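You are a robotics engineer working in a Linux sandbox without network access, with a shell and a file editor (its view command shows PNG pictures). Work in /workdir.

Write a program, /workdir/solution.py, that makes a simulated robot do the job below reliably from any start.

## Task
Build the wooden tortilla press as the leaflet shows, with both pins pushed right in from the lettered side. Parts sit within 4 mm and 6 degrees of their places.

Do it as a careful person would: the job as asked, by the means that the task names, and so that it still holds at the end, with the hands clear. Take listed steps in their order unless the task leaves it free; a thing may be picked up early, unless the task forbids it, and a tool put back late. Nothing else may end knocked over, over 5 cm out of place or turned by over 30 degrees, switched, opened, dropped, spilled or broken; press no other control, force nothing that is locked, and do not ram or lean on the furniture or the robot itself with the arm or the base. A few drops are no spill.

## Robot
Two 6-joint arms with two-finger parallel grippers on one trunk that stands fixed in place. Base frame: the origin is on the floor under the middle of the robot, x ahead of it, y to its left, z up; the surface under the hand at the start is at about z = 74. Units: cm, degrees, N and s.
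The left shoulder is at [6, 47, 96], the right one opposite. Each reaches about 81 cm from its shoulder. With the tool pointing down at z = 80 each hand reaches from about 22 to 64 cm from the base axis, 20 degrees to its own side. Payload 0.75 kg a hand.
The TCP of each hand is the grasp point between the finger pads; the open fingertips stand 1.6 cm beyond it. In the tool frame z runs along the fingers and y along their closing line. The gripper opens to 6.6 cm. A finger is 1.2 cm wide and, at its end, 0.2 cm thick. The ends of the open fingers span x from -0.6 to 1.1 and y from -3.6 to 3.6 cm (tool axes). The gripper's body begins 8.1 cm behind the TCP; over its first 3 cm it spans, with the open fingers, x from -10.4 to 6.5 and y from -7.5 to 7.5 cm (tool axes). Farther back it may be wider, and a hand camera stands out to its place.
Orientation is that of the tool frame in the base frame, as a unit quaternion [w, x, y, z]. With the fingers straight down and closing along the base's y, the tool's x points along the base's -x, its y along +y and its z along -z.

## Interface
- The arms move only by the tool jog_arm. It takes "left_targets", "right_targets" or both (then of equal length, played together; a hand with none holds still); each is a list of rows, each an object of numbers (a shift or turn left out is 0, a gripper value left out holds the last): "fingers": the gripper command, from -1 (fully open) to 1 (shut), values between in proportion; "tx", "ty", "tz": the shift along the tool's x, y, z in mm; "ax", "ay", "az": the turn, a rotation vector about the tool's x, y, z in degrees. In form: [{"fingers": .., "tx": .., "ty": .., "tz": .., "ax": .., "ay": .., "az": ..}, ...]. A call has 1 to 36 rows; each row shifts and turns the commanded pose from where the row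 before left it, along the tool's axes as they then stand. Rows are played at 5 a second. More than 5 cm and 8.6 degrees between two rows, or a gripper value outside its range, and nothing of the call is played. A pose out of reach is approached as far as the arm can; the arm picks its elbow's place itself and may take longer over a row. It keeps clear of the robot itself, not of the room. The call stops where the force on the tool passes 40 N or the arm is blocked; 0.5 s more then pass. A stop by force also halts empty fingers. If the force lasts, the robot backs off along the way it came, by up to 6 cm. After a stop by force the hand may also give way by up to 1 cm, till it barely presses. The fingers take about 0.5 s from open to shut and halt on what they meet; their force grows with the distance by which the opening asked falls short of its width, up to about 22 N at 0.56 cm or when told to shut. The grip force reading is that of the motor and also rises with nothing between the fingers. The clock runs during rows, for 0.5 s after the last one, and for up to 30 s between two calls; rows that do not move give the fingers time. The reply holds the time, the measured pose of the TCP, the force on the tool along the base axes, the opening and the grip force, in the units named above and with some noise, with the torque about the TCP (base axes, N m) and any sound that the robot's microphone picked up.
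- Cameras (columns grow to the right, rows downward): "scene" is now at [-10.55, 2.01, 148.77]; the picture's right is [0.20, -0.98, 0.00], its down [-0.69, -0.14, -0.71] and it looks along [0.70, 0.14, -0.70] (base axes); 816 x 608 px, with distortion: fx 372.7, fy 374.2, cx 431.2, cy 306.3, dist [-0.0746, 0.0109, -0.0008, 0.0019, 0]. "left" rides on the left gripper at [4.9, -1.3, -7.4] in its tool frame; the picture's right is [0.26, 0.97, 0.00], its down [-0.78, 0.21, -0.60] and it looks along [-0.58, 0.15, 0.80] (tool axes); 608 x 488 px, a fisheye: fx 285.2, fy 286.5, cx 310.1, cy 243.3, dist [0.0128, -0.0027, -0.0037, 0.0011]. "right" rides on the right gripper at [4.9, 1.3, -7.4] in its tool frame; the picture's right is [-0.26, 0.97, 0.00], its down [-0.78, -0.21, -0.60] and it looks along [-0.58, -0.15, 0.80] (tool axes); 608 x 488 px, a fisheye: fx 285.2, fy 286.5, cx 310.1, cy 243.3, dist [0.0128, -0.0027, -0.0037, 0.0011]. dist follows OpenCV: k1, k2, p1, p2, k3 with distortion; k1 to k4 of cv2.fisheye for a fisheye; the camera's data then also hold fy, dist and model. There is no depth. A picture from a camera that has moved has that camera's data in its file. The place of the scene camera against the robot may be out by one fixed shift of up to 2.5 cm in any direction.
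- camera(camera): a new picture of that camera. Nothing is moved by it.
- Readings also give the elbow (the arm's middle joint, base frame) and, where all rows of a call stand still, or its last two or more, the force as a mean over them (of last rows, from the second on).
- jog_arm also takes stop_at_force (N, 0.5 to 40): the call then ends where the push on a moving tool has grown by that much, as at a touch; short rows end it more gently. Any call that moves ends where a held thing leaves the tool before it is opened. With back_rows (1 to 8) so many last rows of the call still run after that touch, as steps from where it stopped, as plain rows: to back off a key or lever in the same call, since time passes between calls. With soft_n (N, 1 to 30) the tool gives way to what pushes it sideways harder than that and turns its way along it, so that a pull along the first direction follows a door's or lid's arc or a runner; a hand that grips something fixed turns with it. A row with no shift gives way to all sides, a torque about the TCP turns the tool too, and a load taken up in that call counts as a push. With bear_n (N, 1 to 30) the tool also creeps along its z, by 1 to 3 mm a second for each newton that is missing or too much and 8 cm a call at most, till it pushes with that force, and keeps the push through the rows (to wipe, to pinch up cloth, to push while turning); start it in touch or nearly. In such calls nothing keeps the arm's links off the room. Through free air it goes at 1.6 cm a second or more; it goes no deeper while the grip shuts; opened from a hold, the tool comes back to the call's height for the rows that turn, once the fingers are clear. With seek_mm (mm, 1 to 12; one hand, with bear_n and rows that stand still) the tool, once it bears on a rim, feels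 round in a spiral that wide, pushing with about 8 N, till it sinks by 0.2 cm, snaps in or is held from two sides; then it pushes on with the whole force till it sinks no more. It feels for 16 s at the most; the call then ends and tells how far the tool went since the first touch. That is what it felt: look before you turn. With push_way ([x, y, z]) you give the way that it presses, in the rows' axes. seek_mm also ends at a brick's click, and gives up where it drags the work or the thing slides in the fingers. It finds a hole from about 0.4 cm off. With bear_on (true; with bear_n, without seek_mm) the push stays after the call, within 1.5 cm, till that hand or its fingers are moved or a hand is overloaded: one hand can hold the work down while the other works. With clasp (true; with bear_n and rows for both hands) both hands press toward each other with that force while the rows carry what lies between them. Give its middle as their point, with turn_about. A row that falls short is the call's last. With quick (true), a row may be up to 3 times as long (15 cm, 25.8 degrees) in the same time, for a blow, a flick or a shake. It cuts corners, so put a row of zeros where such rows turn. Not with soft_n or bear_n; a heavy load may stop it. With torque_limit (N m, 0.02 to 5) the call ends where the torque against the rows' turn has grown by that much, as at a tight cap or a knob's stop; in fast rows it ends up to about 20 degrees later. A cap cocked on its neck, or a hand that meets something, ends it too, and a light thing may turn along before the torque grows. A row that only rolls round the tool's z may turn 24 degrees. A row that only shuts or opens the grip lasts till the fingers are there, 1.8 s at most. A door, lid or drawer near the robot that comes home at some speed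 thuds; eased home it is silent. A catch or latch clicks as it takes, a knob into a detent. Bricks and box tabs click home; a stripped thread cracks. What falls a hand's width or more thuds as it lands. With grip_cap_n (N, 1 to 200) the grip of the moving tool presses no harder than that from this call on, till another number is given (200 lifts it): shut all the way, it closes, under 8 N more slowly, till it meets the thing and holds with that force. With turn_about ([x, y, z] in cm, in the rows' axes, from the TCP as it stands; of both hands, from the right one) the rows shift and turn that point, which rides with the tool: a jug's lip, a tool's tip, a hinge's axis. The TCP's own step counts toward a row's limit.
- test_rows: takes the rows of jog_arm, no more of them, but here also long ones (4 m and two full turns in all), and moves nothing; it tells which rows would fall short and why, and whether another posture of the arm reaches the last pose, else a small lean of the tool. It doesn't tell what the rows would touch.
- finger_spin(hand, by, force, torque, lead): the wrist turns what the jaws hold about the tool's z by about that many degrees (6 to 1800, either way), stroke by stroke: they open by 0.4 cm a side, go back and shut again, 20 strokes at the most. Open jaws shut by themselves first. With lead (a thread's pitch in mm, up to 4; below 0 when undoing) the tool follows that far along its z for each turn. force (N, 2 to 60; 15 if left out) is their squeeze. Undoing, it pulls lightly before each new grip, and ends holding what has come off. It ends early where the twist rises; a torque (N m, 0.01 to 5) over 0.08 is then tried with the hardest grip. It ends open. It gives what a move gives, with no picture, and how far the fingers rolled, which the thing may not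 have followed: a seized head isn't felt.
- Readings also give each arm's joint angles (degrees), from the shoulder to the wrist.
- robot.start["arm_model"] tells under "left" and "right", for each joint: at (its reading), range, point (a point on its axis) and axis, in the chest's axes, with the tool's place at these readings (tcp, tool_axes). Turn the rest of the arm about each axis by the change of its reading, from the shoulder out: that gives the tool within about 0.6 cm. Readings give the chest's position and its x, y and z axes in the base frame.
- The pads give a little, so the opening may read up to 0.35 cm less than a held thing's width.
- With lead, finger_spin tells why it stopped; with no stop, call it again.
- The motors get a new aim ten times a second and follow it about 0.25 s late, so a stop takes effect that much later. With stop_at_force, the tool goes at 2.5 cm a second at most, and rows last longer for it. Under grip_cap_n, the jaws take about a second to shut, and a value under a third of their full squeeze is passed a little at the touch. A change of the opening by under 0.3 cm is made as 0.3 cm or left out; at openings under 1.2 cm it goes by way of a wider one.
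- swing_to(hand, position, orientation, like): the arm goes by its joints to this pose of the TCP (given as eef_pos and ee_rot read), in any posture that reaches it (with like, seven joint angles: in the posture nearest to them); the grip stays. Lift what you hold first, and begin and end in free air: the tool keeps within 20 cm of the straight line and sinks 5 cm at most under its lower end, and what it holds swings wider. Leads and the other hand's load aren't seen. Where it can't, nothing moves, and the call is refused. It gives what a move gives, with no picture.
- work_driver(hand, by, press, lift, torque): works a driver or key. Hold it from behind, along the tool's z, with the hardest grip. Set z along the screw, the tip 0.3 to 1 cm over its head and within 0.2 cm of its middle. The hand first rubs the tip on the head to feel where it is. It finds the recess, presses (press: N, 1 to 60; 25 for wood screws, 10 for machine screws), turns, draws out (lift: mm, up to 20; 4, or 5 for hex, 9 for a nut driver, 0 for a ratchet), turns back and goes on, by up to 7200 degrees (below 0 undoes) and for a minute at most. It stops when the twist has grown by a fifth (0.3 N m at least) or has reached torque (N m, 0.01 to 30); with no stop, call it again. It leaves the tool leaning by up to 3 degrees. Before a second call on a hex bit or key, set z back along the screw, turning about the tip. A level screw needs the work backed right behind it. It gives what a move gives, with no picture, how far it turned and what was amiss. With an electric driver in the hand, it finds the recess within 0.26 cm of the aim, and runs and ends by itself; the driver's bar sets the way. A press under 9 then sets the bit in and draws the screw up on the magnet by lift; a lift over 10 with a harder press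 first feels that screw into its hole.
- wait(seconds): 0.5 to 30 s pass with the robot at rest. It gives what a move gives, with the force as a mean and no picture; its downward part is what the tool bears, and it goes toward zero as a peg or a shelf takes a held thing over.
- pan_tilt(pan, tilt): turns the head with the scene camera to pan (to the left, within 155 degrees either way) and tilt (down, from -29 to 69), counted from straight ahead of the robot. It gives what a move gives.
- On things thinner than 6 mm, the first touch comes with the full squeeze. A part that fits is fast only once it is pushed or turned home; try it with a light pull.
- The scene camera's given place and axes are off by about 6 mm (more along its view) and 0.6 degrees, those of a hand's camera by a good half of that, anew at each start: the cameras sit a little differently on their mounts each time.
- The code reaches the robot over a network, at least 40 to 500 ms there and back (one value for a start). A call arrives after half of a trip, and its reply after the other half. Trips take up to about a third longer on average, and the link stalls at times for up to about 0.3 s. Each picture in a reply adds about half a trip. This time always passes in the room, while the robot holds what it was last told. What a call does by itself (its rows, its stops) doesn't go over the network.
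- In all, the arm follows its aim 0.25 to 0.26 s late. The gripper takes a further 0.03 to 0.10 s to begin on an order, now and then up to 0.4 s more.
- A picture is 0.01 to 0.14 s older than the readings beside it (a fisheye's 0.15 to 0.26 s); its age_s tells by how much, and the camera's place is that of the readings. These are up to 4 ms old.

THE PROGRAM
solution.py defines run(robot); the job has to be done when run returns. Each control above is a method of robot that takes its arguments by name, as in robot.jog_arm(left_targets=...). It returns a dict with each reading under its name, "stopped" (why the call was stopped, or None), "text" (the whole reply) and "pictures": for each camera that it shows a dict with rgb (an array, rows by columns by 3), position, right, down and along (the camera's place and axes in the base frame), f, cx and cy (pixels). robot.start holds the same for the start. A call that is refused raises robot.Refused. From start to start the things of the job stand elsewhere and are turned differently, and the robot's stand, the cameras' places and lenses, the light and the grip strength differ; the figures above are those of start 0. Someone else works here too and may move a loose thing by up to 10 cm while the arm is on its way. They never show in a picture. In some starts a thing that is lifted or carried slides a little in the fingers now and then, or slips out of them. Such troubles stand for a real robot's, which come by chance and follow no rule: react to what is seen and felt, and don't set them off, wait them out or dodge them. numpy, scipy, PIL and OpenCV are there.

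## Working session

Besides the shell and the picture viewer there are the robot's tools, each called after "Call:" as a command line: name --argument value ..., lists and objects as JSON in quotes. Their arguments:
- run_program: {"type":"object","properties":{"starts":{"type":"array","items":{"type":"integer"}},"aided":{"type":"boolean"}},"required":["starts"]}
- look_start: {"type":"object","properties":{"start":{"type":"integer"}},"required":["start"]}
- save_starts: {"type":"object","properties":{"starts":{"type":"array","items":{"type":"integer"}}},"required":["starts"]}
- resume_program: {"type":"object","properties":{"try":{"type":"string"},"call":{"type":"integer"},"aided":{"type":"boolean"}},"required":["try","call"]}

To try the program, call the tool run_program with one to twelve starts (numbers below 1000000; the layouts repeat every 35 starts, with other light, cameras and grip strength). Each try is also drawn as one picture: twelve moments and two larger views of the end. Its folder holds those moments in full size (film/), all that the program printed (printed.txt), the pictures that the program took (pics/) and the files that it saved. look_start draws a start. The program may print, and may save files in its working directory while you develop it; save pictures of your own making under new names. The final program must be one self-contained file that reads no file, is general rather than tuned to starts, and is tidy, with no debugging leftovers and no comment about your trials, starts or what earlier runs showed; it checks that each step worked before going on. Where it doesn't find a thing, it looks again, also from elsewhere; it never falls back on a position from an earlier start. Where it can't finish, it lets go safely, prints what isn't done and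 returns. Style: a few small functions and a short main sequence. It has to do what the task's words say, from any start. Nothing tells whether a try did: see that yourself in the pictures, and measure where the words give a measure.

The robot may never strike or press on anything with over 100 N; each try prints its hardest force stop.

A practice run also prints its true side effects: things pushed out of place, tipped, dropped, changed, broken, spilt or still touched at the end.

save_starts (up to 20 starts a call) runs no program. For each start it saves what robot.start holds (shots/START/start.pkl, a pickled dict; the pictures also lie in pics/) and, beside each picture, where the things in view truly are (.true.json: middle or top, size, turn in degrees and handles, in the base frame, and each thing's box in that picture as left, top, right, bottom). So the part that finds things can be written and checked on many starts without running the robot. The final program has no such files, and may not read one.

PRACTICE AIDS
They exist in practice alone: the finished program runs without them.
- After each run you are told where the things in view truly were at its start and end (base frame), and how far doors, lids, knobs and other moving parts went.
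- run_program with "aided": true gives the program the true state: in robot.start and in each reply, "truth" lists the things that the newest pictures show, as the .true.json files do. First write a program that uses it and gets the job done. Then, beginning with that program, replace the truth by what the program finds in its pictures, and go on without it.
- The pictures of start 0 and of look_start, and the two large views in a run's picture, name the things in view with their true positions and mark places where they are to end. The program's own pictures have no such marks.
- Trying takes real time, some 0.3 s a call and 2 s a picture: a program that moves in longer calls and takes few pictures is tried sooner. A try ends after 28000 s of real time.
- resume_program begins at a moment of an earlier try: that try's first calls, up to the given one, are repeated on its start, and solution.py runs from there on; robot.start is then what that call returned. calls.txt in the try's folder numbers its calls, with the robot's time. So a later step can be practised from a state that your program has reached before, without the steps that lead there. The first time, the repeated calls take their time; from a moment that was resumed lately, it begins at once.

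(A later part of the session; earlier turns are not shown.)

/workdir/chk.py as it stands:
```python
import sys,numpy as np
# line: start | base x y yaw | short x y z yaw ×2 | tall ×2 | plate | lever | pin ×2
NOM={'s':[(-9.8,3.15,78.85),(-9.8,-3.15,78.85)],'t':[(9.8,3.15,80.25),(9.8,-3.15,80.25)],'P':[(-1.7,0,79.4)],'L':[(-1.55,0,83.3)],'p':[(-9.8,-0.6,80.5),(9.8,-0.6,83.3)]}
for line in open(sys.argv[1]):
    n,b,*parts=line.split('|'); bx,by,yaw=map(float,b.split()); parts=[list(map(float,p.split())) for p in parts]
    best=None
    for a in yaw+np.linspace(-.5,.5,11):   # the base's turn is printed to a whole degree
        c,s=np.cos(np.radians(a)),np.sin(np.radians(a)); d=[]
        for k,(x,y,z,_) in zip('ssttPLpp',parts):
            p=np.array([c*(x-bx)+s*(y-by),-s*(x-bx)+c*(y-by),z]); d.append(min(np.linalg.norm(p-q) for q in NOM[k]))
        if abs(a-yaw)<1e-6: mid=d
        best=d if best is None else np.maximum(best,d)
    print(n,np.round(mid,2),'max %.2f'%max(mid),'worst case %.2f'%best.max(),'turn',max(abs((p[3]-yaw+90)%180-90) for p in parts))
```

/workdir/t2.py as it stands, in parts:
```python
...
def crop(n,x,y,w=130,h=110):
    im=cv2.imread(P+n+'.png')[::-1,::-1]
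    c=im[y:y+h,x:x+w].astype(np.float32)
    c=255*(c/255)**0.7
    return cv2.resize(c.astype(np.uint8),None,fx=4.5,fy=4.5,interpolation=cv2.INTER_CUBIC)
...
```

Call:
run_program --starts '[270,271,272,273,274,275,276,277,278,279,280,281]'

```text
start 270: the program ran to its end; ended at 1442 s after 705 calls; force stops 0; side effects: none; picture: runs/050_start270/film.png
truly, at the start (base frame, cm): wooden press base middle [46.1, -6.6, 75.4], turned 123.0 degrees; short wooden post middle [40.4, 39.1, 77.6], turned 165.0 degrees; short wooden post middle [39.9, 17.8, 77.6], turned -4.0 degrees; tall wooden post middle [64.0, -6.1, 79.0], turned 130.0 degrees; tall wooden post middle [43.2, -42.6, 79.0], turned -64.0 degrees; wooden press plate middle [56.6, 23.3, 76.6], turned 43.0 degrees; wooden press lever middle [68.5, -32.1, 75.3], turned 111.0 degrees; wooden pin middle [48.6, -27.9, 76.2], turned -83.0 degrees; wooden pin middle [49.4, -34.3, 76.2], turned -83.0 degrees; pin rest middle [49.1, -31.2, 75.0], turned -83.0 degrees
truly, at the end (base frame, cm): wooden press base middle [41.7, 1.4, 75.4], turned -88.0 degrees; short wooden post middle [38.2, 11.2, 78.8], turned 92.0 degrees; short wooden post middle [44.5, 11.4, 78.8], turned 92.0 degrees; tall wooden post middle [38.9, -8.6, 80.2], turned 92.0 degrees; tall wooden post middle [45.3, -8.3, 80.3], turned -88.0 degrees; wooden press plate middle [41.7, 3.2, 79.4], turned -88.0 degrees; wooden press lever middle [41.6, 3.0, 83.3], turned -87.0 degrees; wooden pin middle [40.7, 11.3, 80.4], turned -89.0 degrees; wooden pin middle [41.4, -8.4, 83.3], turned -88.0 degrees; pin rest middle [49.1, -31.2, 75.0], turned -82.0 degrees
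The press is built.

start 271: the program ran to its end; ended at 1074 s after 668 calls; force stops 0; side effects: none; picture: runs/050_start271/film.png
truly, at the start (base frame, cm): wooden press base middle [46.4, -4.8, 75.4], turned 179.0 degrees; short wooden post middle [32.2, 17.7, 77.6], turned -167.0 degrees; short wooden post middle [35.9, 29.2, 77.6], turned -5.0 degrees; tall wooden post middle [29.4, -9.5, 79.0], turned 180.0 degrees; tall wooden post middle [39.4, -23.3, 79.0], turned -105.0 degrees; wooden press plate middle [50.8, 19.9, 76.6], turned -99.0 degrees; wooden press lever middle [69.1, -36.0, 75.3], turned -35.0 degrees; wooden pin middle [45.4, -31.2, 76.2], turned -99.0 degrees; wooden pin middle [44.5, -37.6, 76.2], turned -99.0 degrees; pin rest middle [45.1, -34.5, 75.0], turned -99.0 degrees
truly, at the end (base frame, cm): wooden press base middle [40.1, 1.4, 75.4], turned -89.0 degrees; short wooden post middle [36.9, 11.2, 78.8], turned -89.0 degrees; short wooden post middle [43.2, 11.2, 78.8], turned -89.0 degrees; tall wooden post middle [43.5, -8.4, 80.3], turned -89.0 degrees; tall wooden post middle [37.0, -8.5, 80.2], turned -90.0 degrees; wooden press plate middle [40.2, 3.0, 79.4], turned -89.0 degrees; wooden press lever middle [40.1, 2.9, 83.3], turned -88.0 degrees; wooden pin middle [39.4, 11.2, 80.4], turned -89.0 degrees; wooden pin middle [39.6, -8.5, 83.3], turned -89.0 degrees; pin rest middle [45.1, -34.5, 75.0], turned -99.0 degrees; husk tamale middle [38.0, -88.8, 76.8], turned -90.0 degrees
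The press is built.

start 272: the program ran to its end; ended at 993 s after 543 calls; force stops 0; side effects: none; picture: runs/050_start272/film.png
truly, at the start (base frame, cm): wooden press base middle [51.8, 8.6, 75.4], turned 80.0 degrees; short wooden post middle [42.5, 27.3, 77.6], turned -144.0 degrees; short wooden post middle [63.6, 26.2, 77.6], turned -158.0 degrees; tall wooden post middle [43.3, -16.6, 79.0], turned 45.0 degrees; tall wooden post middle [34.9, 11.2, 79.0], turned 145.0 degrees; wooden press plate middle [47.9, 46.9, 76.6], turned 93.0 degrees; wooden press lever middle [47.4, -25.5, 75.3], turned -4.0 degrees; wooden pin middle [53.0, -9.7, 76.2], turned -91.0 degrees; wooden pin middle [52.9, -16.1, 76.2], turned -91.0 degrees; pin rest middle [53.1, -13.0, 75.0], turned -91.0 degrees
truly, at the end (base frame, cm): wooden press base middle [40.2, 6.4, 75.4], turned -85.0 degrees; short wooden post middle [42.5, 16.5, 78.9], turned 95.0 degrees; short wooden post middle [36.2, 15.9, 78.8], turned 95.0 degrees; tall wooden post middle [44.4, -3.1, 80.3], turned 95.0 degrees; tall wooden post middle [37.9, -3.7, 80.2], turned 95.0 degrees; wooden press plate middle [40.1, 8.2, 79.4], turned -86.0 degrees; wooden press lever middle [40.2, 7.9, 83.3], turned -84.0 degrees; wooden pin middle [40.4, -3.5, 83.3], turned -85.0 degrees; wooden pin middle [38.7, 16.2, 80.5], turned -85.0 degrees; husk tamale middle [43.0, -73.8, 76.8], turned -90.0 degrees; husk tamale middle [43.0, -81.6, 76.8], turned -90.0 degrees
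The press is built.

start 273: the program ran to its end; ended at 1397 s after 685 calls; force stops 0; side effects: none; picture: runs/050_start273/film.png
truly, at the start (base frame, cm): wooden press base middle [52.3, 17.0, 75.4], turned -87.0 degrees; short wooden post middle [31.8, 52.6, 77.6], turned -128.0 degrees; short wooden post middle [43.2, 34.5, 77.6], turned -48.0 degrees; tall wooden post middle [44.5, -19.4, 79.0], turned 129.0 degrees; tall wooden post middle [54.7, -1.3, 79.0], turned -24.0 degrees; wooden press plate middle [48.4, 54.7, 76.6], turned 169.0 degrees; wooden press lever middle [61.9, -20.5, 75.3], turned -88.0 degrees; wooden pin middle [37.3, -2.1, 76.2], turned -104.0 degrees; wooden pin middle [35.7, -8.3, 76.2], turned -104.0 degrees; pin rest middle [36.6, -5.4, 75.0], turned -104.0 degrees; tortilla press leaflet middle [80.6, 13.3, 87.3], turned -94.0 degrees
truly, at the end (base frame, cm): wooden press base middle [40.3, 21.1, 75.4], turned -101.0 degrees; short wooden post middle [45.3, 30.1, 78.8], turned 79.0 degrees; short wooden post middle [39.1, 31.3, 78.8], turned -101.0 degrees; tall wooden post middle [41.8, 10.8, 80.3], turned -101.0 degrees; tall wooden post middle [35.4, 12.0, 80.2], turned 79.0 degrees; wooden press plate middle [40.6, 22.7, 79.4], turned -101.0 degrees; wooden press lever middle [40.6, 22.5, 83.3], turned -99.0 degrees; wooden pin middle [41.6, 30.8, 80.4], turned -101.0 degrees; wooden pin middle [37.9, 11.5, 83.3], turned -101.0 degrees; husk tamale middle [38.0, -68.8, 76.8], turned -90.0 degrees; husk tamale middle [38.0, -76.6, 76.8], turned -90.0 degrees; husk tamale middle [52.8, -72.7, 76.8], turned -90.0 degrees; husk tamale middle [38.0, -84.4, 76.8], turned -90.0 degrees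; tamale board middle [45.5, -80.5, 74.6], turned -90.0 degrees; husk tamale middle [52.8, -80.5, 76.8], turned -90.0 degrees
The press is built.

start 274: the program ran to its end; ended at 1094 s after 629 calls; force stops 0; side effects: none; picture: runs/050_start274/film.png
truly, at the start (base frame, cm): wooden press base middle [49.2, -8.9, 75.4], turned -101.0 degrees; short wooden post middle [30.4, 27.4, 77.6], turned 99.0 degrees; short wooden post middle [38.1, 12.4, 77.6], turned -123.0 degrees; tall wooden post middle [32.0, -5.3, 79.0], turned 46.0 degrees; tall wooden post middle [34.7, -35.4, 79.0], turned 11.0 degrees; wooden press plate middle [59.5, 31.5, 76.6], turned -176.0 degrees; wooden press lever middle [70.9, -34.1, 75.3], turned 173.0 degrees; wooden pin middle [45.9, -30.2, 76.2], turned -84.0 degrees; wooden pin middle [46.6, -36.6, 76.2], turned -84.0 degrees; pin rest middle [46.4, -33.4, 75.0], turned -84.0 degrees
truly, at the end (base frame, cm): wooden press base middle [40.2, 2.3, 75.4], turned -87.0 degrees; short wooden post middle [42.8, 12.3, 78.9], turned 93.0 degrees; short wooden post middle [36.5, 11.9, 78.8], turned 93.0 degrees; tall wooden post middle [44.1, -7.4, 80.3], turned -86.0 degrees; tall wooden post middle [37.7, -7.8, 80.2], turned 93.0 degrees; wooden press plate middle [40.2, 3.9, 79.4], turned -87.0 degrees; wooden press lever middle [40.2, 3.8, 83.3], turned -86.0 degrees; wooden pin middle [40.2, -7.6, 83.3], turned -87.0 degrees; wooden pin middle [39.1, 12.0, 80.4], turned -87.0 degrees; pin rest middle [46.4, -33.4, 75.0], turned -84.0 degrees; husk tamale middle [38.0, -88.8, 76.8], turned -90.0 degrees
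the base is not where it was
The press is built.

start 275: the program ran to its end; ended at 1198 s after 587 calls; force stops 0; side effects: none; picture: runs/050_start275/film.png
truly, at the start (base frame, cm): wooden press base middle [45.4, 16.5, 75.4], turned -135.0 degrees; short wooden post middle [26.9, 32.1, 77.6], turned -117.0 degrees; short wooden post middle [39.6, 39.9, 77.6], turned 57.0 degrees; tall wooden post middle [39.6, -8.5, 79.0], turned -58.0 degrees; tall wooden post middle [31.0, -16.3, 79.0], turned -88.0 degrees; wooden press plate middle [41.5, 55.9, 76.6], turned -88.0 degrees; wooden press lever middle [52.8, -29.8, 75.3], turned -179.0 degrees; wooden pin middle [50.1, -13.9, 76.2], turned -101.0 degrees; wooden pin middle [48.9, -20.2, 76.2], turned -101.0 degrees; pin rest middle [49.6, -17.2, 75.0], turned -101.0 degrees
truly, at the end (base frame, cm): wooden press base middle [38.9, 6.6, 75.4], turned -89.0 degrees; short wooden post middle [35.6, 16.5, 78.8], turned 91.0 degrees; short wooden post middle [42.0, 16.5, 78.8], turned -90.0 degrees; tall wooden post middle [42.4, -3.2, 80.3], turned 91.0 degrees; tall wooden post middle [36.0, -3.3, 80.2], turned 91.0 degrees; wooden press plate middle [39.0, 8.4, 79.4], turned -90.0 degrees; wooden press lever middle [38.9, 8.1, 83.3], turned -88.0 degrees; wooden pin middle [38.5, -3.3, 83.3], turned -89.0 degrees; wooden pin middle [38.2, 16.5, 80.4], turned -90.0 degrees; husk tamale middle [33.0, -73.8, 76.8], turned -90.0 degrees; husk tamale middle [33.0, -81.6, 76.8], turned -90.0 degrees; husk tamale middle [47.8, -77.7, 76.8], turned -90.0 degrees; tamale board middle [40.5, -85.5, 74.6], turned -90.0 degrees; husk tamale middle [33.0, -89.4, 76.8], turned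 -90.0 degrees; husk tamale middle [47.8, -85.5, 76.8], turned -90.0 degrees
The press is built.

start 276: the program ran to its end; ended at 1093 s after 667 calls; force stops 0; side effects: none; picture: runs/050_start276/film.png
truly, at the start (base frame, cm): wooden press base middle [44.8, 4.1, 75.4], turned 89.0 degrees; short wooden post middle [31.1, 8.3, 77.6], turned 123.0 degrees; short wooden post middle [34.9, 24.5, 77.6], turned -3.0 degrees; tall wooden post middle [35.6, -13.9, 79.0], turned 50.0 degrees; tall wooden post middle [40.3, -35.9, 79.0], turned 44.0 degrees; wooden press plate middle [54.9, 32.6, 76.6], turned -26.0 degrees; wooden press lever middle [59.9, -9.4, 75.3], turned 93.0 degrees; wooden pin middle [47.0, -17.9, 76.2], turned -125.0 degrees; wooden pin middle [43.4, -23.2, 76.2], turned -125.0 degrees; pin rest middle [45.3, -20.7, 75.0], turned -125.0 degrees
truly, at the end (base frame, cm): wooden press base middle [41.7, 6.8, 75.4], turned -74.0 degrees; short wooden post middle [36.0, 15.4, 78.8], turned -74.0 degrees; short wooden post middle [42.0, 17.2, 78.8], turned -75.0 degrees; tall wooden post middle [47.7, -1.8, 80.3], turned 106.0 degrees; tall wooden post middle [41.4, -3.5, 80.2], turned 106.0 degrees; wooden press plate middle [41.1, 8.5, 79.4], turned -75.0 degrees; wooden press lever middle [41.4, 8.3, 83.3], turned -73.0 degrees; wooden pin middle [38.4, 16.1, 80.4], turned -74.0 degrees; wooden pin middle [43.9, -2.9, 83.3], turned -74.0 degrees; husk tamale middle [38.0, -78.8, 76.8], turned -90.0 degrees; husk tamale middle [38.0, -86.6, 76.8], turned -90.0 degrees
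The press is built.

start 277: the program ran to its end; ended at 980 s after 623 calls; force stops 0; side effects: none; picture: runs/050_start277/film.png
truly, at the start (base frame, cm): wooden press base middle [48.6, 1.3, 75.4], turned -94.0 degrees; short wooden post middle [64.4, 7.1, 77.6], turned 145.0 degrees; short wooden post middle [33.6, 11.4, 77.6], turned 159.0 degrees; tall wooden post middle [40.4, -36.2, 79.0], turned 49.0 degrees; tall wooden post middle [31.6, 5.7, 79.0], turned 85.0 degrees; wooden press plate middle [51.0, 28.4, 76.6], turned 166.0 degrees; wooden press lever middle [54.3, -42.9, 75.3], turned -178.0 degrees; wooden pin middle [36.1, -21.6, 76.2], turned -88.0 degrees; wooden pin middle [36.4, -28.0, 76.2], turned -88.0 degrees; pin rest middle [36.4, -24.9, 75.0], turned -88.0 degrees
truly, at the end (base frame, cm): wooden press base middle [42.2, 3.1, 75.4], turned -79.0 degrees; short wooden post middle [37.3, 12.2, 78.8], turned -79.0 degrees; short wooden post middle [43.4, 13.4, 78.8], turned -79.0 degrees; tall wooden post middle [40.9, -7.2, 80.2], turned 101.0 degrees; tall wooden post middle [47.3, -5.9, 80.3], turned -79.0 degrees; wooden press plate middle [42.0, 4.7, 79.4], turned -79.0 degrees; wooden press lever middle [41.9, 4.5, 83.3], turned -78.0 degrees; wooden pin middle [39.8, 12.6, 80.4], turned -79.0 degrees; wooden pin middle [43.4, -6.7, 83.3], turned -79.0 degrees; husk tamale middle [38.0, -83.8, 76.8], turned -90.0 degrees; pin rest middle [36.4, -24.9, 75.0], turned -88.0 degrees
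The press is built.

start 278: the program ran to its end; ended at 847 s after 536 calls; force stops 0; side effects: none; picture: runs/050_start278/film.png
truly, at the start (base frame, cm): wooden press base middle [51.0, 4.8, 75.4], turned 143.0 degrees; short wooden post middle [28.6, 17.5, 77.6], turned 27.0 degrees; short wooden post middle [31.1, 26.5, 77.6], turned 12.0 degrees; tall wooden post middle [32.3, -22.7, 79.0], turned 87.0 degrees; tall wooden post middle [31.7, -2.6, 79.0], turned 43.0 degrees; wooden press plate middle [56.8, 36.7, 76.6], turned -121.0 degrees; wooden press lever middle [59.0, -23.8, 75.3], turned -88.0 degrees; wooden pin middle [45.7, -14.7, 76.2], turned -103.0 degrees; wooden pin middle [44.3, -20.9, 76.2], turned -103.0 degrees; pin rest middle [45.1, -17.9, 75.0], turned -103.0 degrees
truly, at the end (base frame, cm): wooden press base middle [41.0, 7.0, 75.4], turned -97.0 degrees; short wooden post middle [45.5, 16.4, 78.9], turned 82.0 degrees; short wooden post middle [39.2, 17.1, 78.8], turned -97.0 degrees; tall wooden post middle [43.1, -3.2, 80.3], turned 83.0 degrees; tall wooden post middle [36.6, -2.3, 80.2], turned 83.0 degrees; wooden press plate middle [41.3, 8.7, 79.4], turned -98.0 degrees; wooden press lever middle [41.3, 8.6, 83.3], turned -96.0 degrees; wooden pin middle [41.7, 16.8, 80.5], turned -97.0 degrees; wooden pin middle [39.2, -2.6, 83.3], turned -98.0 degrees; husk tamale middle [38.0, -83.8, 76.8], turned -90.0 degrees
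The press is built.

start 279: the program ran to its end; ended at 1409 s after 775 calls; force stops 0; side effects: none; picture: runs/050_start279/film.png
truly, at the start (base frame, cm): wooden press base middle [48.5, 11.8, 75.4], turned 126.0 degrees; short wooden post middle [48.6, 34.1, 77.6], turned 70.0 degrees; short wooden post middle [30.6, 25.2, 77.6], turned 93.0 degrees; tall wooden post middle [38.7, -6.8, 79.0], turned 176.0 degrees; tall wooden post middle [29.8, 3.2, 79.0], turned -44.0 degrees; wooden press plate middle [56.6, 50.5, 76.6], turned 25.0 degrees; wooden press lever middle [66.1, -22.3, 75.3], turned -83.0 degrees; wooden pin middle [54.2, -7.6, 76.2], turned -82.0 degrees; wooden pin middle [55.1, -13.9, 76.2], turned -82.0 degrees; pin rest middle [54.8, -10.8, 75.0], turned -82.0 degrees
truly, at the end (base frame, cm): wooden press base middle [41.2, 4.7, 75.4], turned -107.0 degrees; short wooden post middle [41.1, 15.2, 78.8], turned 72.0 degrees; short wooden post middle [47.1, 13.3, 78.8], turned 73.0 degrees; tall wooden post middle [41.4, -5.6, 80.3], turned 73.0 degrees; tall wooden post middle [35.2, -3.7, 80.2], turned 73.0 degrees; wooden press plate middle [41.6, 6.6, 79.4], turned -108.0 degrees; wooden press lever middle [41.6, 6.3, 83.3], turned -106.0 degrees; wooden pin middle [37.7, -4.4, 83.3], turned -108.0 degrees; wooden pin middle [43.5, 14.5, 80.5], turned -108.0 degrees; husk tamale middle [38.0, -68.8, 76.8], turned -90.0 degrees; husk tamale middle [38.0, -76.6, 76.8], turned -90.0 degrees; husk tamale middle [52.8, -72.7, 76.8], turned -90.0 degrees; husk tamale middle [38.0, -84.4, 76.8], turned -90.0 degrees; tamale board middle [45.5, -80.5, 74.6], turned -90.0 degrees; husk tamale middle [52.8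, -80.5, 76.8], turned -90.0 degrees
the base has been moved
The press is built.

start 280: the program ran to its end; ended at 1001 s after 626 calls; force stops 0; side effects: none; picture: runs/050_start280/film.png
truly, at the start (base frame, cm): wooden press base middle [57.2, 16.8, 75.4], turned -81.0 degrees; short wooden post middle [52.8, 33.5, 77.6], turned -166.0 degrees; short wooden post middle [32.0, 29.9, 77.6], turned 157.0 degrees; tall wooden post middle [42.9, 6.0, 79.0], turned -49.0 degrees; tall wooden post middle [30.0, -13.7, 79.0], turned -94.0 degrees; wooden press plate middle [44.6, 51.6, 76.6], turned -92.0 degrees; wooden press lever middle [71.0, -20.8, 75.3], turned 176.0 degrees; wooden pin middle [55.5, -1.8, 76.2], turned -116.0 degrees; wooden pin middle [52.7, -7.6, 76.2], turned -116.0 degrees; pin rest middle [54.2, -4.8, 75.0], turned -116.0 degrees
truly, at the end (base frame, cm): wooden press base middle [38.4, 10.6, 75.4], turned -97.0 degrees; short wooden post middle [36.5, 20.7, 78.8], turned 83.0 degrees; short wooden post middle [42.7, 20.0, 78.8], turned 83.0 degrees; tall wooden post middle [40.5, 0.4, 80.3], turned 84.0 degrees; tall wooden post middle [34.1, 1.2, 80.2], turned 83.0 degrees; wooden press plate middle [38.6, 12.2, 79.4], turned -97.0 degrees; wooden press lever middle [38.5, 12.1, 83.3], turned -95.0 degrees; wooden pin middle [39.0, 20.4, 80.4], turned -97.0 degrees; wooden pin middle [36.6, 0.9, 83.3], turned -97.0 degrees; husk tamale middle [38.0, -68.8, 76.8], turned -90.0 degrees; husk tamale middle [38.0, -76.6, 76.8], turned -90.0 degrees; husk tamale middle [52.8, -72.7, 76.8], turned -90.0 degrees; husk tamale middle [38.0, -84.4, 76.8], turned -90.0 degrees; tamale board middle [45.5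, -80.5, 74.6], turned -90.0 degrees; husk tamale middle [52.8, -80.5, 76.8], turned -90.0 degrees
the lever is not where it was
The press is built.

start 281: the program ran to its end; ended at 1148 s after 629 calls; force stops 0; side effects: none; picture: runs/050_start281/film.png
truly, at the start (base frame, cm): wooden press base middle [44.5, -7.0, 75.4], turned -100.0 degrees; short wooden post middle [44.5, 13.1, 77.6], turned 62.0 degrees; short wooden post middle [37.5, 31.0, 77.6], turned 41.0 degrees; tall wooden post middle [29.7, -0.7, 79.0], turned -53.0 degrees; tall wooden post middle [34.0, -38.5, 79.0], turned -70.0 degrees; wooden press plate middle [59.4, 21.4, 76.6], turned -98.0 degrees; wooden press lever middle [62.5, -24.1, 75.3], turned 98.0 degrees; wooden pin middle [45.6, -28.8, 76.2], turned -92.0 degrees; wooden pin middle [45.3, -35.2, 76.2], turned -92.0 degrees; pin rest middle [45.6, -32.1, 75.0], turned -92.0 degrees
truly, at the end (base frame, cm): wooden press base middle [39.8, 3.6, 75.4], turned -84.0 degrees; short wooden post middle [41.8, 13.7, 78.8], turned -84.0 degrees; short wooden post middle [35.6, 13.0, 78.8], turned -84.0 degrees; tall wooden post middle [44.1, -5.8, 80.3], turned 96.0 degrees; tall wooden post middle [37.7, -6.5, 80.2], turned -84.0 degrees; wooden press plate middle [39.6, 5.4, 79.4], turned -84.0 degrees; wooden press lever middle [39.4, 5.1, 83.3], turned -82.0 degrees; wooden pin middle [40.2, -6.3, 83.3], turned -84.0 degrees; wooden pin middle [38.1, 13.3, 80.4], turned -84.0 degrees; pin rest middle [45.6, -32.0, 75.0], turned -92.0 degrees; husk tamale middle [38.0, -88.8, 76.8], turned -90.0 degrees
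The press is built.
```

```bash
cd /workdir && cat > tmp/e050.txt <<'E'
270|41.7 1.4 -88|38.2 11.2 78.8 92|44.5 11.4 78.8 92|38.9 -8.6 80.2 92|45.3 -8.3 80.3 -88|41.7 3.2 79.4 -88|41.6 3.0 83.3 -87|40.7 11.3 80.4 -89|41.4 -8.4 83.3 -88
271|40.1 1.4 -89|36.9 11.2 78.8 -89|43.2 11.2 78.8 -89|43.5 -8.4 80.3 -89|37.0 -8.5 80.2 -90|40.2 3.0 79.4 -89|40.1 2.9 83.3 -88|39.4 11.2 80.4 -89|39.6 -8.5 83.3 -89
272|40.2 6.4 -85|42.5 16.5 78.9 95|36.2 15.9 78.8 95|44.4 -3.1 80.3 95|37.9 -3.7 80.2 95|40.1 8.2 79.4 -86|40.2 7.9 83.3 -84|40.4 -3.5 83.3 -85|38.7 16.2 80.5 -85
273|40.3 21.1 -101|45.3 30.1 78.8 79|39.1 31.3 78.8 -101|41.8 10.8 80.3 -101|35.4 12.0 80.2 79|40.6 22.7 79.4 -101|40.6 22.5 83.3 -99|41.6 30.8 80.4 -101|37.9 11.5 83.3 -101
274|40.2 2.3 -87|42.8 12.3 78.9 93|36.5 11.9 78.8 93|44.1 -7.4 80.3 -86|37.7 -7.8 80.2 93|40.2 3.9 79.4 -87|40.2 3.8 83.3 -86|40.2 -7.6 83.3 -87|39.1 12.0 80.4 -87
275|38.9 6.6 -89|35.6 16.5 78.8 91|42.0 16.5 78.8 -90|42.4 -3.2 80.3 91|36.0 -3.3 80.2 91|39.0 8.4 79.4 -90|38.9 8.1 83.3 -88|38.5 -3.3 83.3 -89|38.2 16.5 80.4 -90
276|41.7 6.8 -74|36.0 15.4 78.8 -74|42.0 17.2 78.8 -75|47.7 -1.8 80.3 106|41.4 -3.5 80.2 106|41.1 8.5 79.4 -75|41.4 8.3 83.3 -73|38.4 16.1 80.4 -74|43.9 -2.9 83.3 -74
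277|42.2 3.1 -79|37.3 12.2 78.8 -79|43.4 13.4 78.8 -79|40.9 -7.2 80.2 101|47.3 -5.9 80.3 -79|42.0 4.7 79.4 -79|41.9 4.5 83.3 -78|39.8 12.6 80.4 -79|43.4 -6.7 83.3 -79
278|41.0 7.0 -97|45.5 16.4 78.9 82|39.2 17.1 78.8 -97|43.1 -3.2 80.3 83|36.6 -2.3 80.2 83|41.3 8.7 79.4 -98|41.3 8.6 83.3 -96|41.7 16.8 80.5 -97|39.2 -2.6 83.3 -98
279|41.2 4.7 -107|41.1 15.2 78.8 72|47.1 13.3 78.8 73|41.4 -5.6 80.3 73|35.2 -3.7 80.2 73|41.6 6.6 79.4 -108|41.6 6.3 83.3 -106|37.7 -4.4 83.3 -108|43.5 14.5 80.5 -108
280|38.4 10.6 -97|36.5 20.7 78.8 83|42.7 20.0 78.8 83|40.5 0.4 80.3 84|34.1 1.2 80.2 83|38.6 12.2 79.4 -97|38.5 12.1 83.3 -95|39.0 20.4 80.4 -97|36.6 0.9 83.3 -97
281|39.8 3.6 -84|41.8 13.7 78.8 -84|35.6 13.0 78.8 -84|44.1 -5.8 80.3 96|37.7 -6.5 80.2 -84|39.6 5.4 79.4 -84|39.4 5.1 83.3 -82|40.2 -6.3 83.3 -84|38.1 13.3 80.4 -84
E
python3 chk.py tmp/e050.txt; md5sum solution.py tmp/final_049.py runs/050_start281/solution.py; ls runs/050_start281/film | tail -3; grep -n "#" solution.py | head -60; grep -n "import" solution.py
```

```text
270 [0.13 0.11 0.11 0.12 0.12 0.07 0.17 0.04] max 0.17 worst case 0.21 turn 1.0
271 [0.14 0.14 0.11 0.14 0.16 0.06 0.12 0.12] max 0.16 worst case 0.23 turn 1.0
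272 [0.08 0.05 0.21 0.08 0.12 0.14 0.1  0.1 ] max 0.21 worst case 0.30 turn 1.0
273 [0.07 0.06 0.29 0.11 0.07 0.12 0.11 0.11] max 0.29 worst case 0.38 turn 2.0
274 [0.08 0.07 0.26 0.21 0.13 0.09 0.12 0.11] max 0.26 worst case 0.33 turn 1.0
275 [0.17 0.14 0.19 0.1  0.16 0.06 0.1  0.17] max 0.19 worst case 0.27 turn 1.0
276 [0.08 0.12 0.28 0.06 0.15 0.13 0.11 0.14] max 0.28 worst case 0.35 turn 1.0
277 [0.11 0.1  0.12 0.15 0.14 0.12 0.12 0.1 ] max 0.15 worst case 0.23 turn 1.0
278 [0.19 0.14 0.2  0.1  0.09 0.13 0.1  0.05] max 0.20 worst case 0.27 turn 1.0
279 [0.22 0.16 0.07 0.14 0.29 0.13 0.11 0.25] max 0.29 worst case 0.30 turn 1.0
280 [0.06 0.08 0.2  0.08 0.09 0.1  0.1  0.05] max 0.20 worst case 0.27 turn 2.0
281 [0.12 0.07 0.15 0.06 0.11 0.24 0.1  0.13] max 0.24 worst case 0.26 turn 2.0
59d93606f13eed2f0d3ed57fb9e3befe  solution.py
59d93606f13eed2f0d3ed57fb9e3befe  tmp/final_049.py
59d93606f13eed2f0d3ed57fb9e3befe  runs/050_start281/solution.py
09_888s.png
10_1036s.png
11_1148s.png
25:# ---------------------------------------------------------------- poses
89:# ---------------------------------------------------------------- shapes
227:# ---------------------------------------------------------------- pictures
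376:# ---------------------------------------------------------------- what is where
528:# ---------------------------------------------------------------- arms
779:# ---------------------------------------------------------------- the table as a whole
939:# ---------------------------------------------------------------- choosing hands, grasps and places
1359:# ---------------------------------------------------------------- looking
1507:# ---------------------------------------------------------------- handling
1683:# ---------------------------------------------------------------- putting a part in
7:import itertools
8:from operator import itemgetter
10:import cv2
11:import numpy as np
12:from numpy.linalg import inv, norm
13:from scipy.ndimage import grey_erosion, morphological_gradient, uniform_filter
14:from scipy.spatial.distance import cdist
15:from scipy.spatial.transform import Rotation
```

View /workdir/runs/050_start279/film.png

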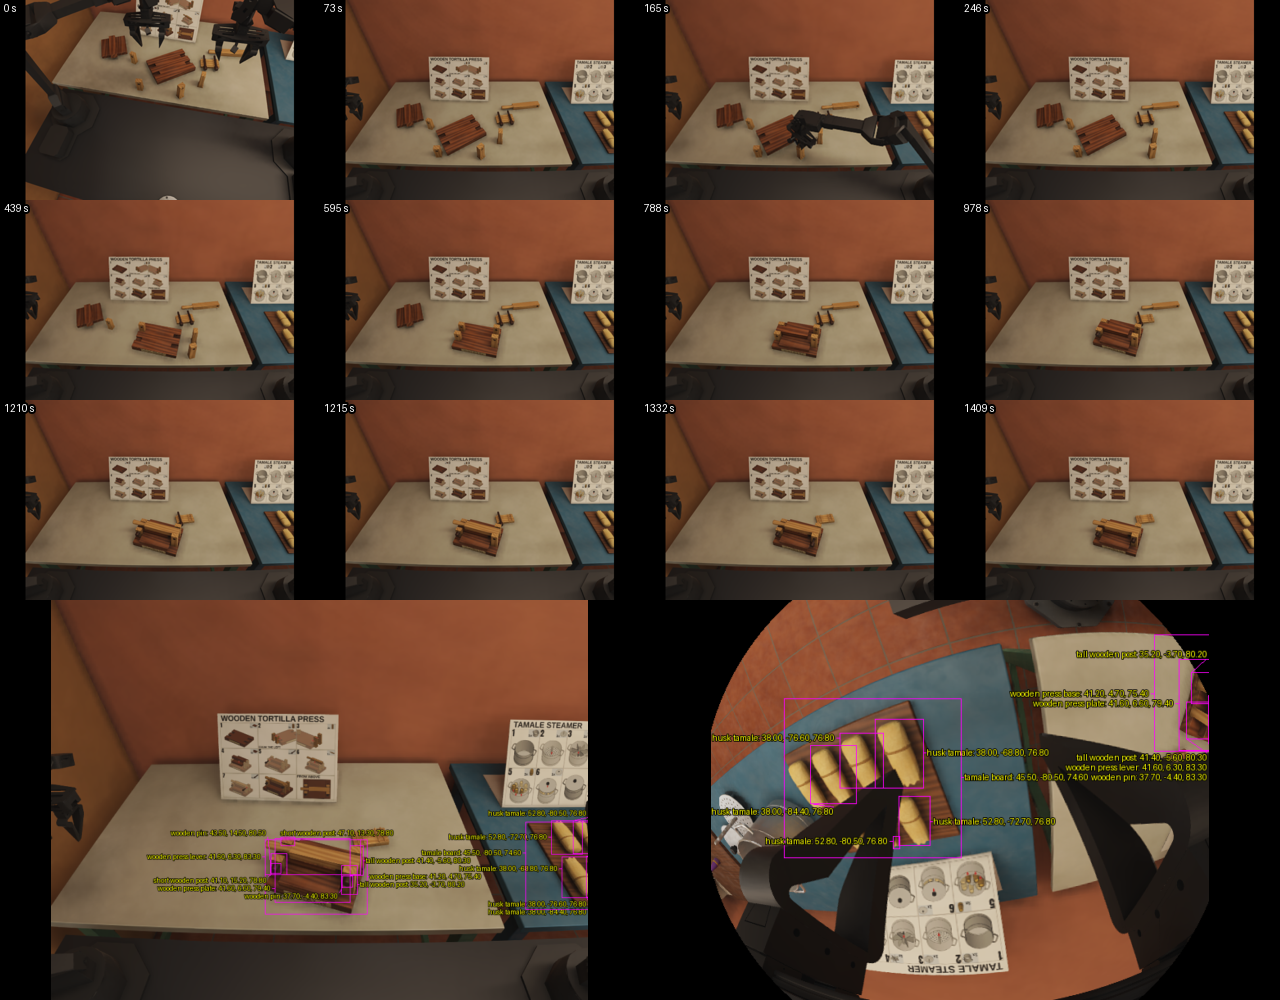

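```bash
cd /workdir && python3 - <<'E'
import glob
from PIL import Image, ImageDraw
ims=[]
for n in range(270,282):
    f=sorted(glob.glob(f'runs/050_start{n}/film/11_*'))[-1]
    im=Image.open(f).convert('RGB'); w,h=im.size
    im=im.crop((int(w*.28),int(h*.48),int(w*.76),int(h*.90))).resize((480,315),Image.LANCZOS)
    ImageDraw.Draw(im).text((4,4),str(n),fill='yellow'); ims.append(im)
M=Image.new('RGB',(480*3,315*4))
for i,im in enumerate(ims): M.paste(im,(480*(i%3),315*(i//3)))
M.save('tmp/ends050.png')
E
```

```text
(no output)
```

View /workdir/tmp/ends050.png

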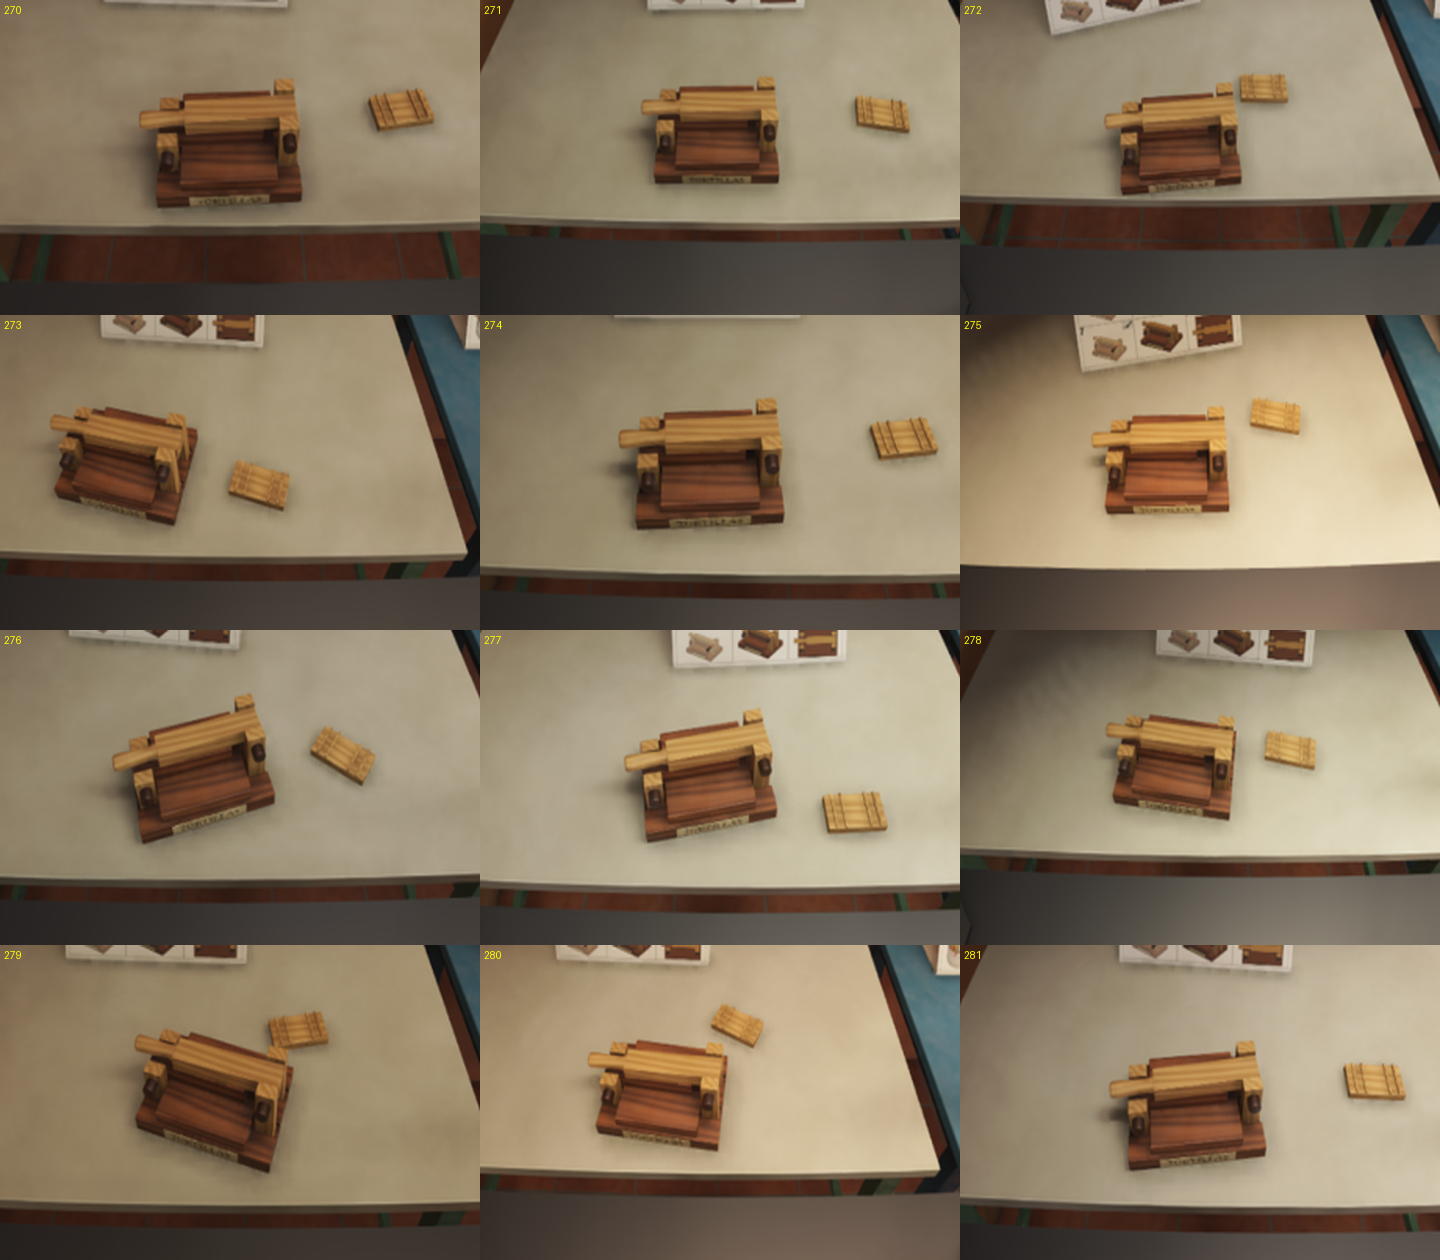

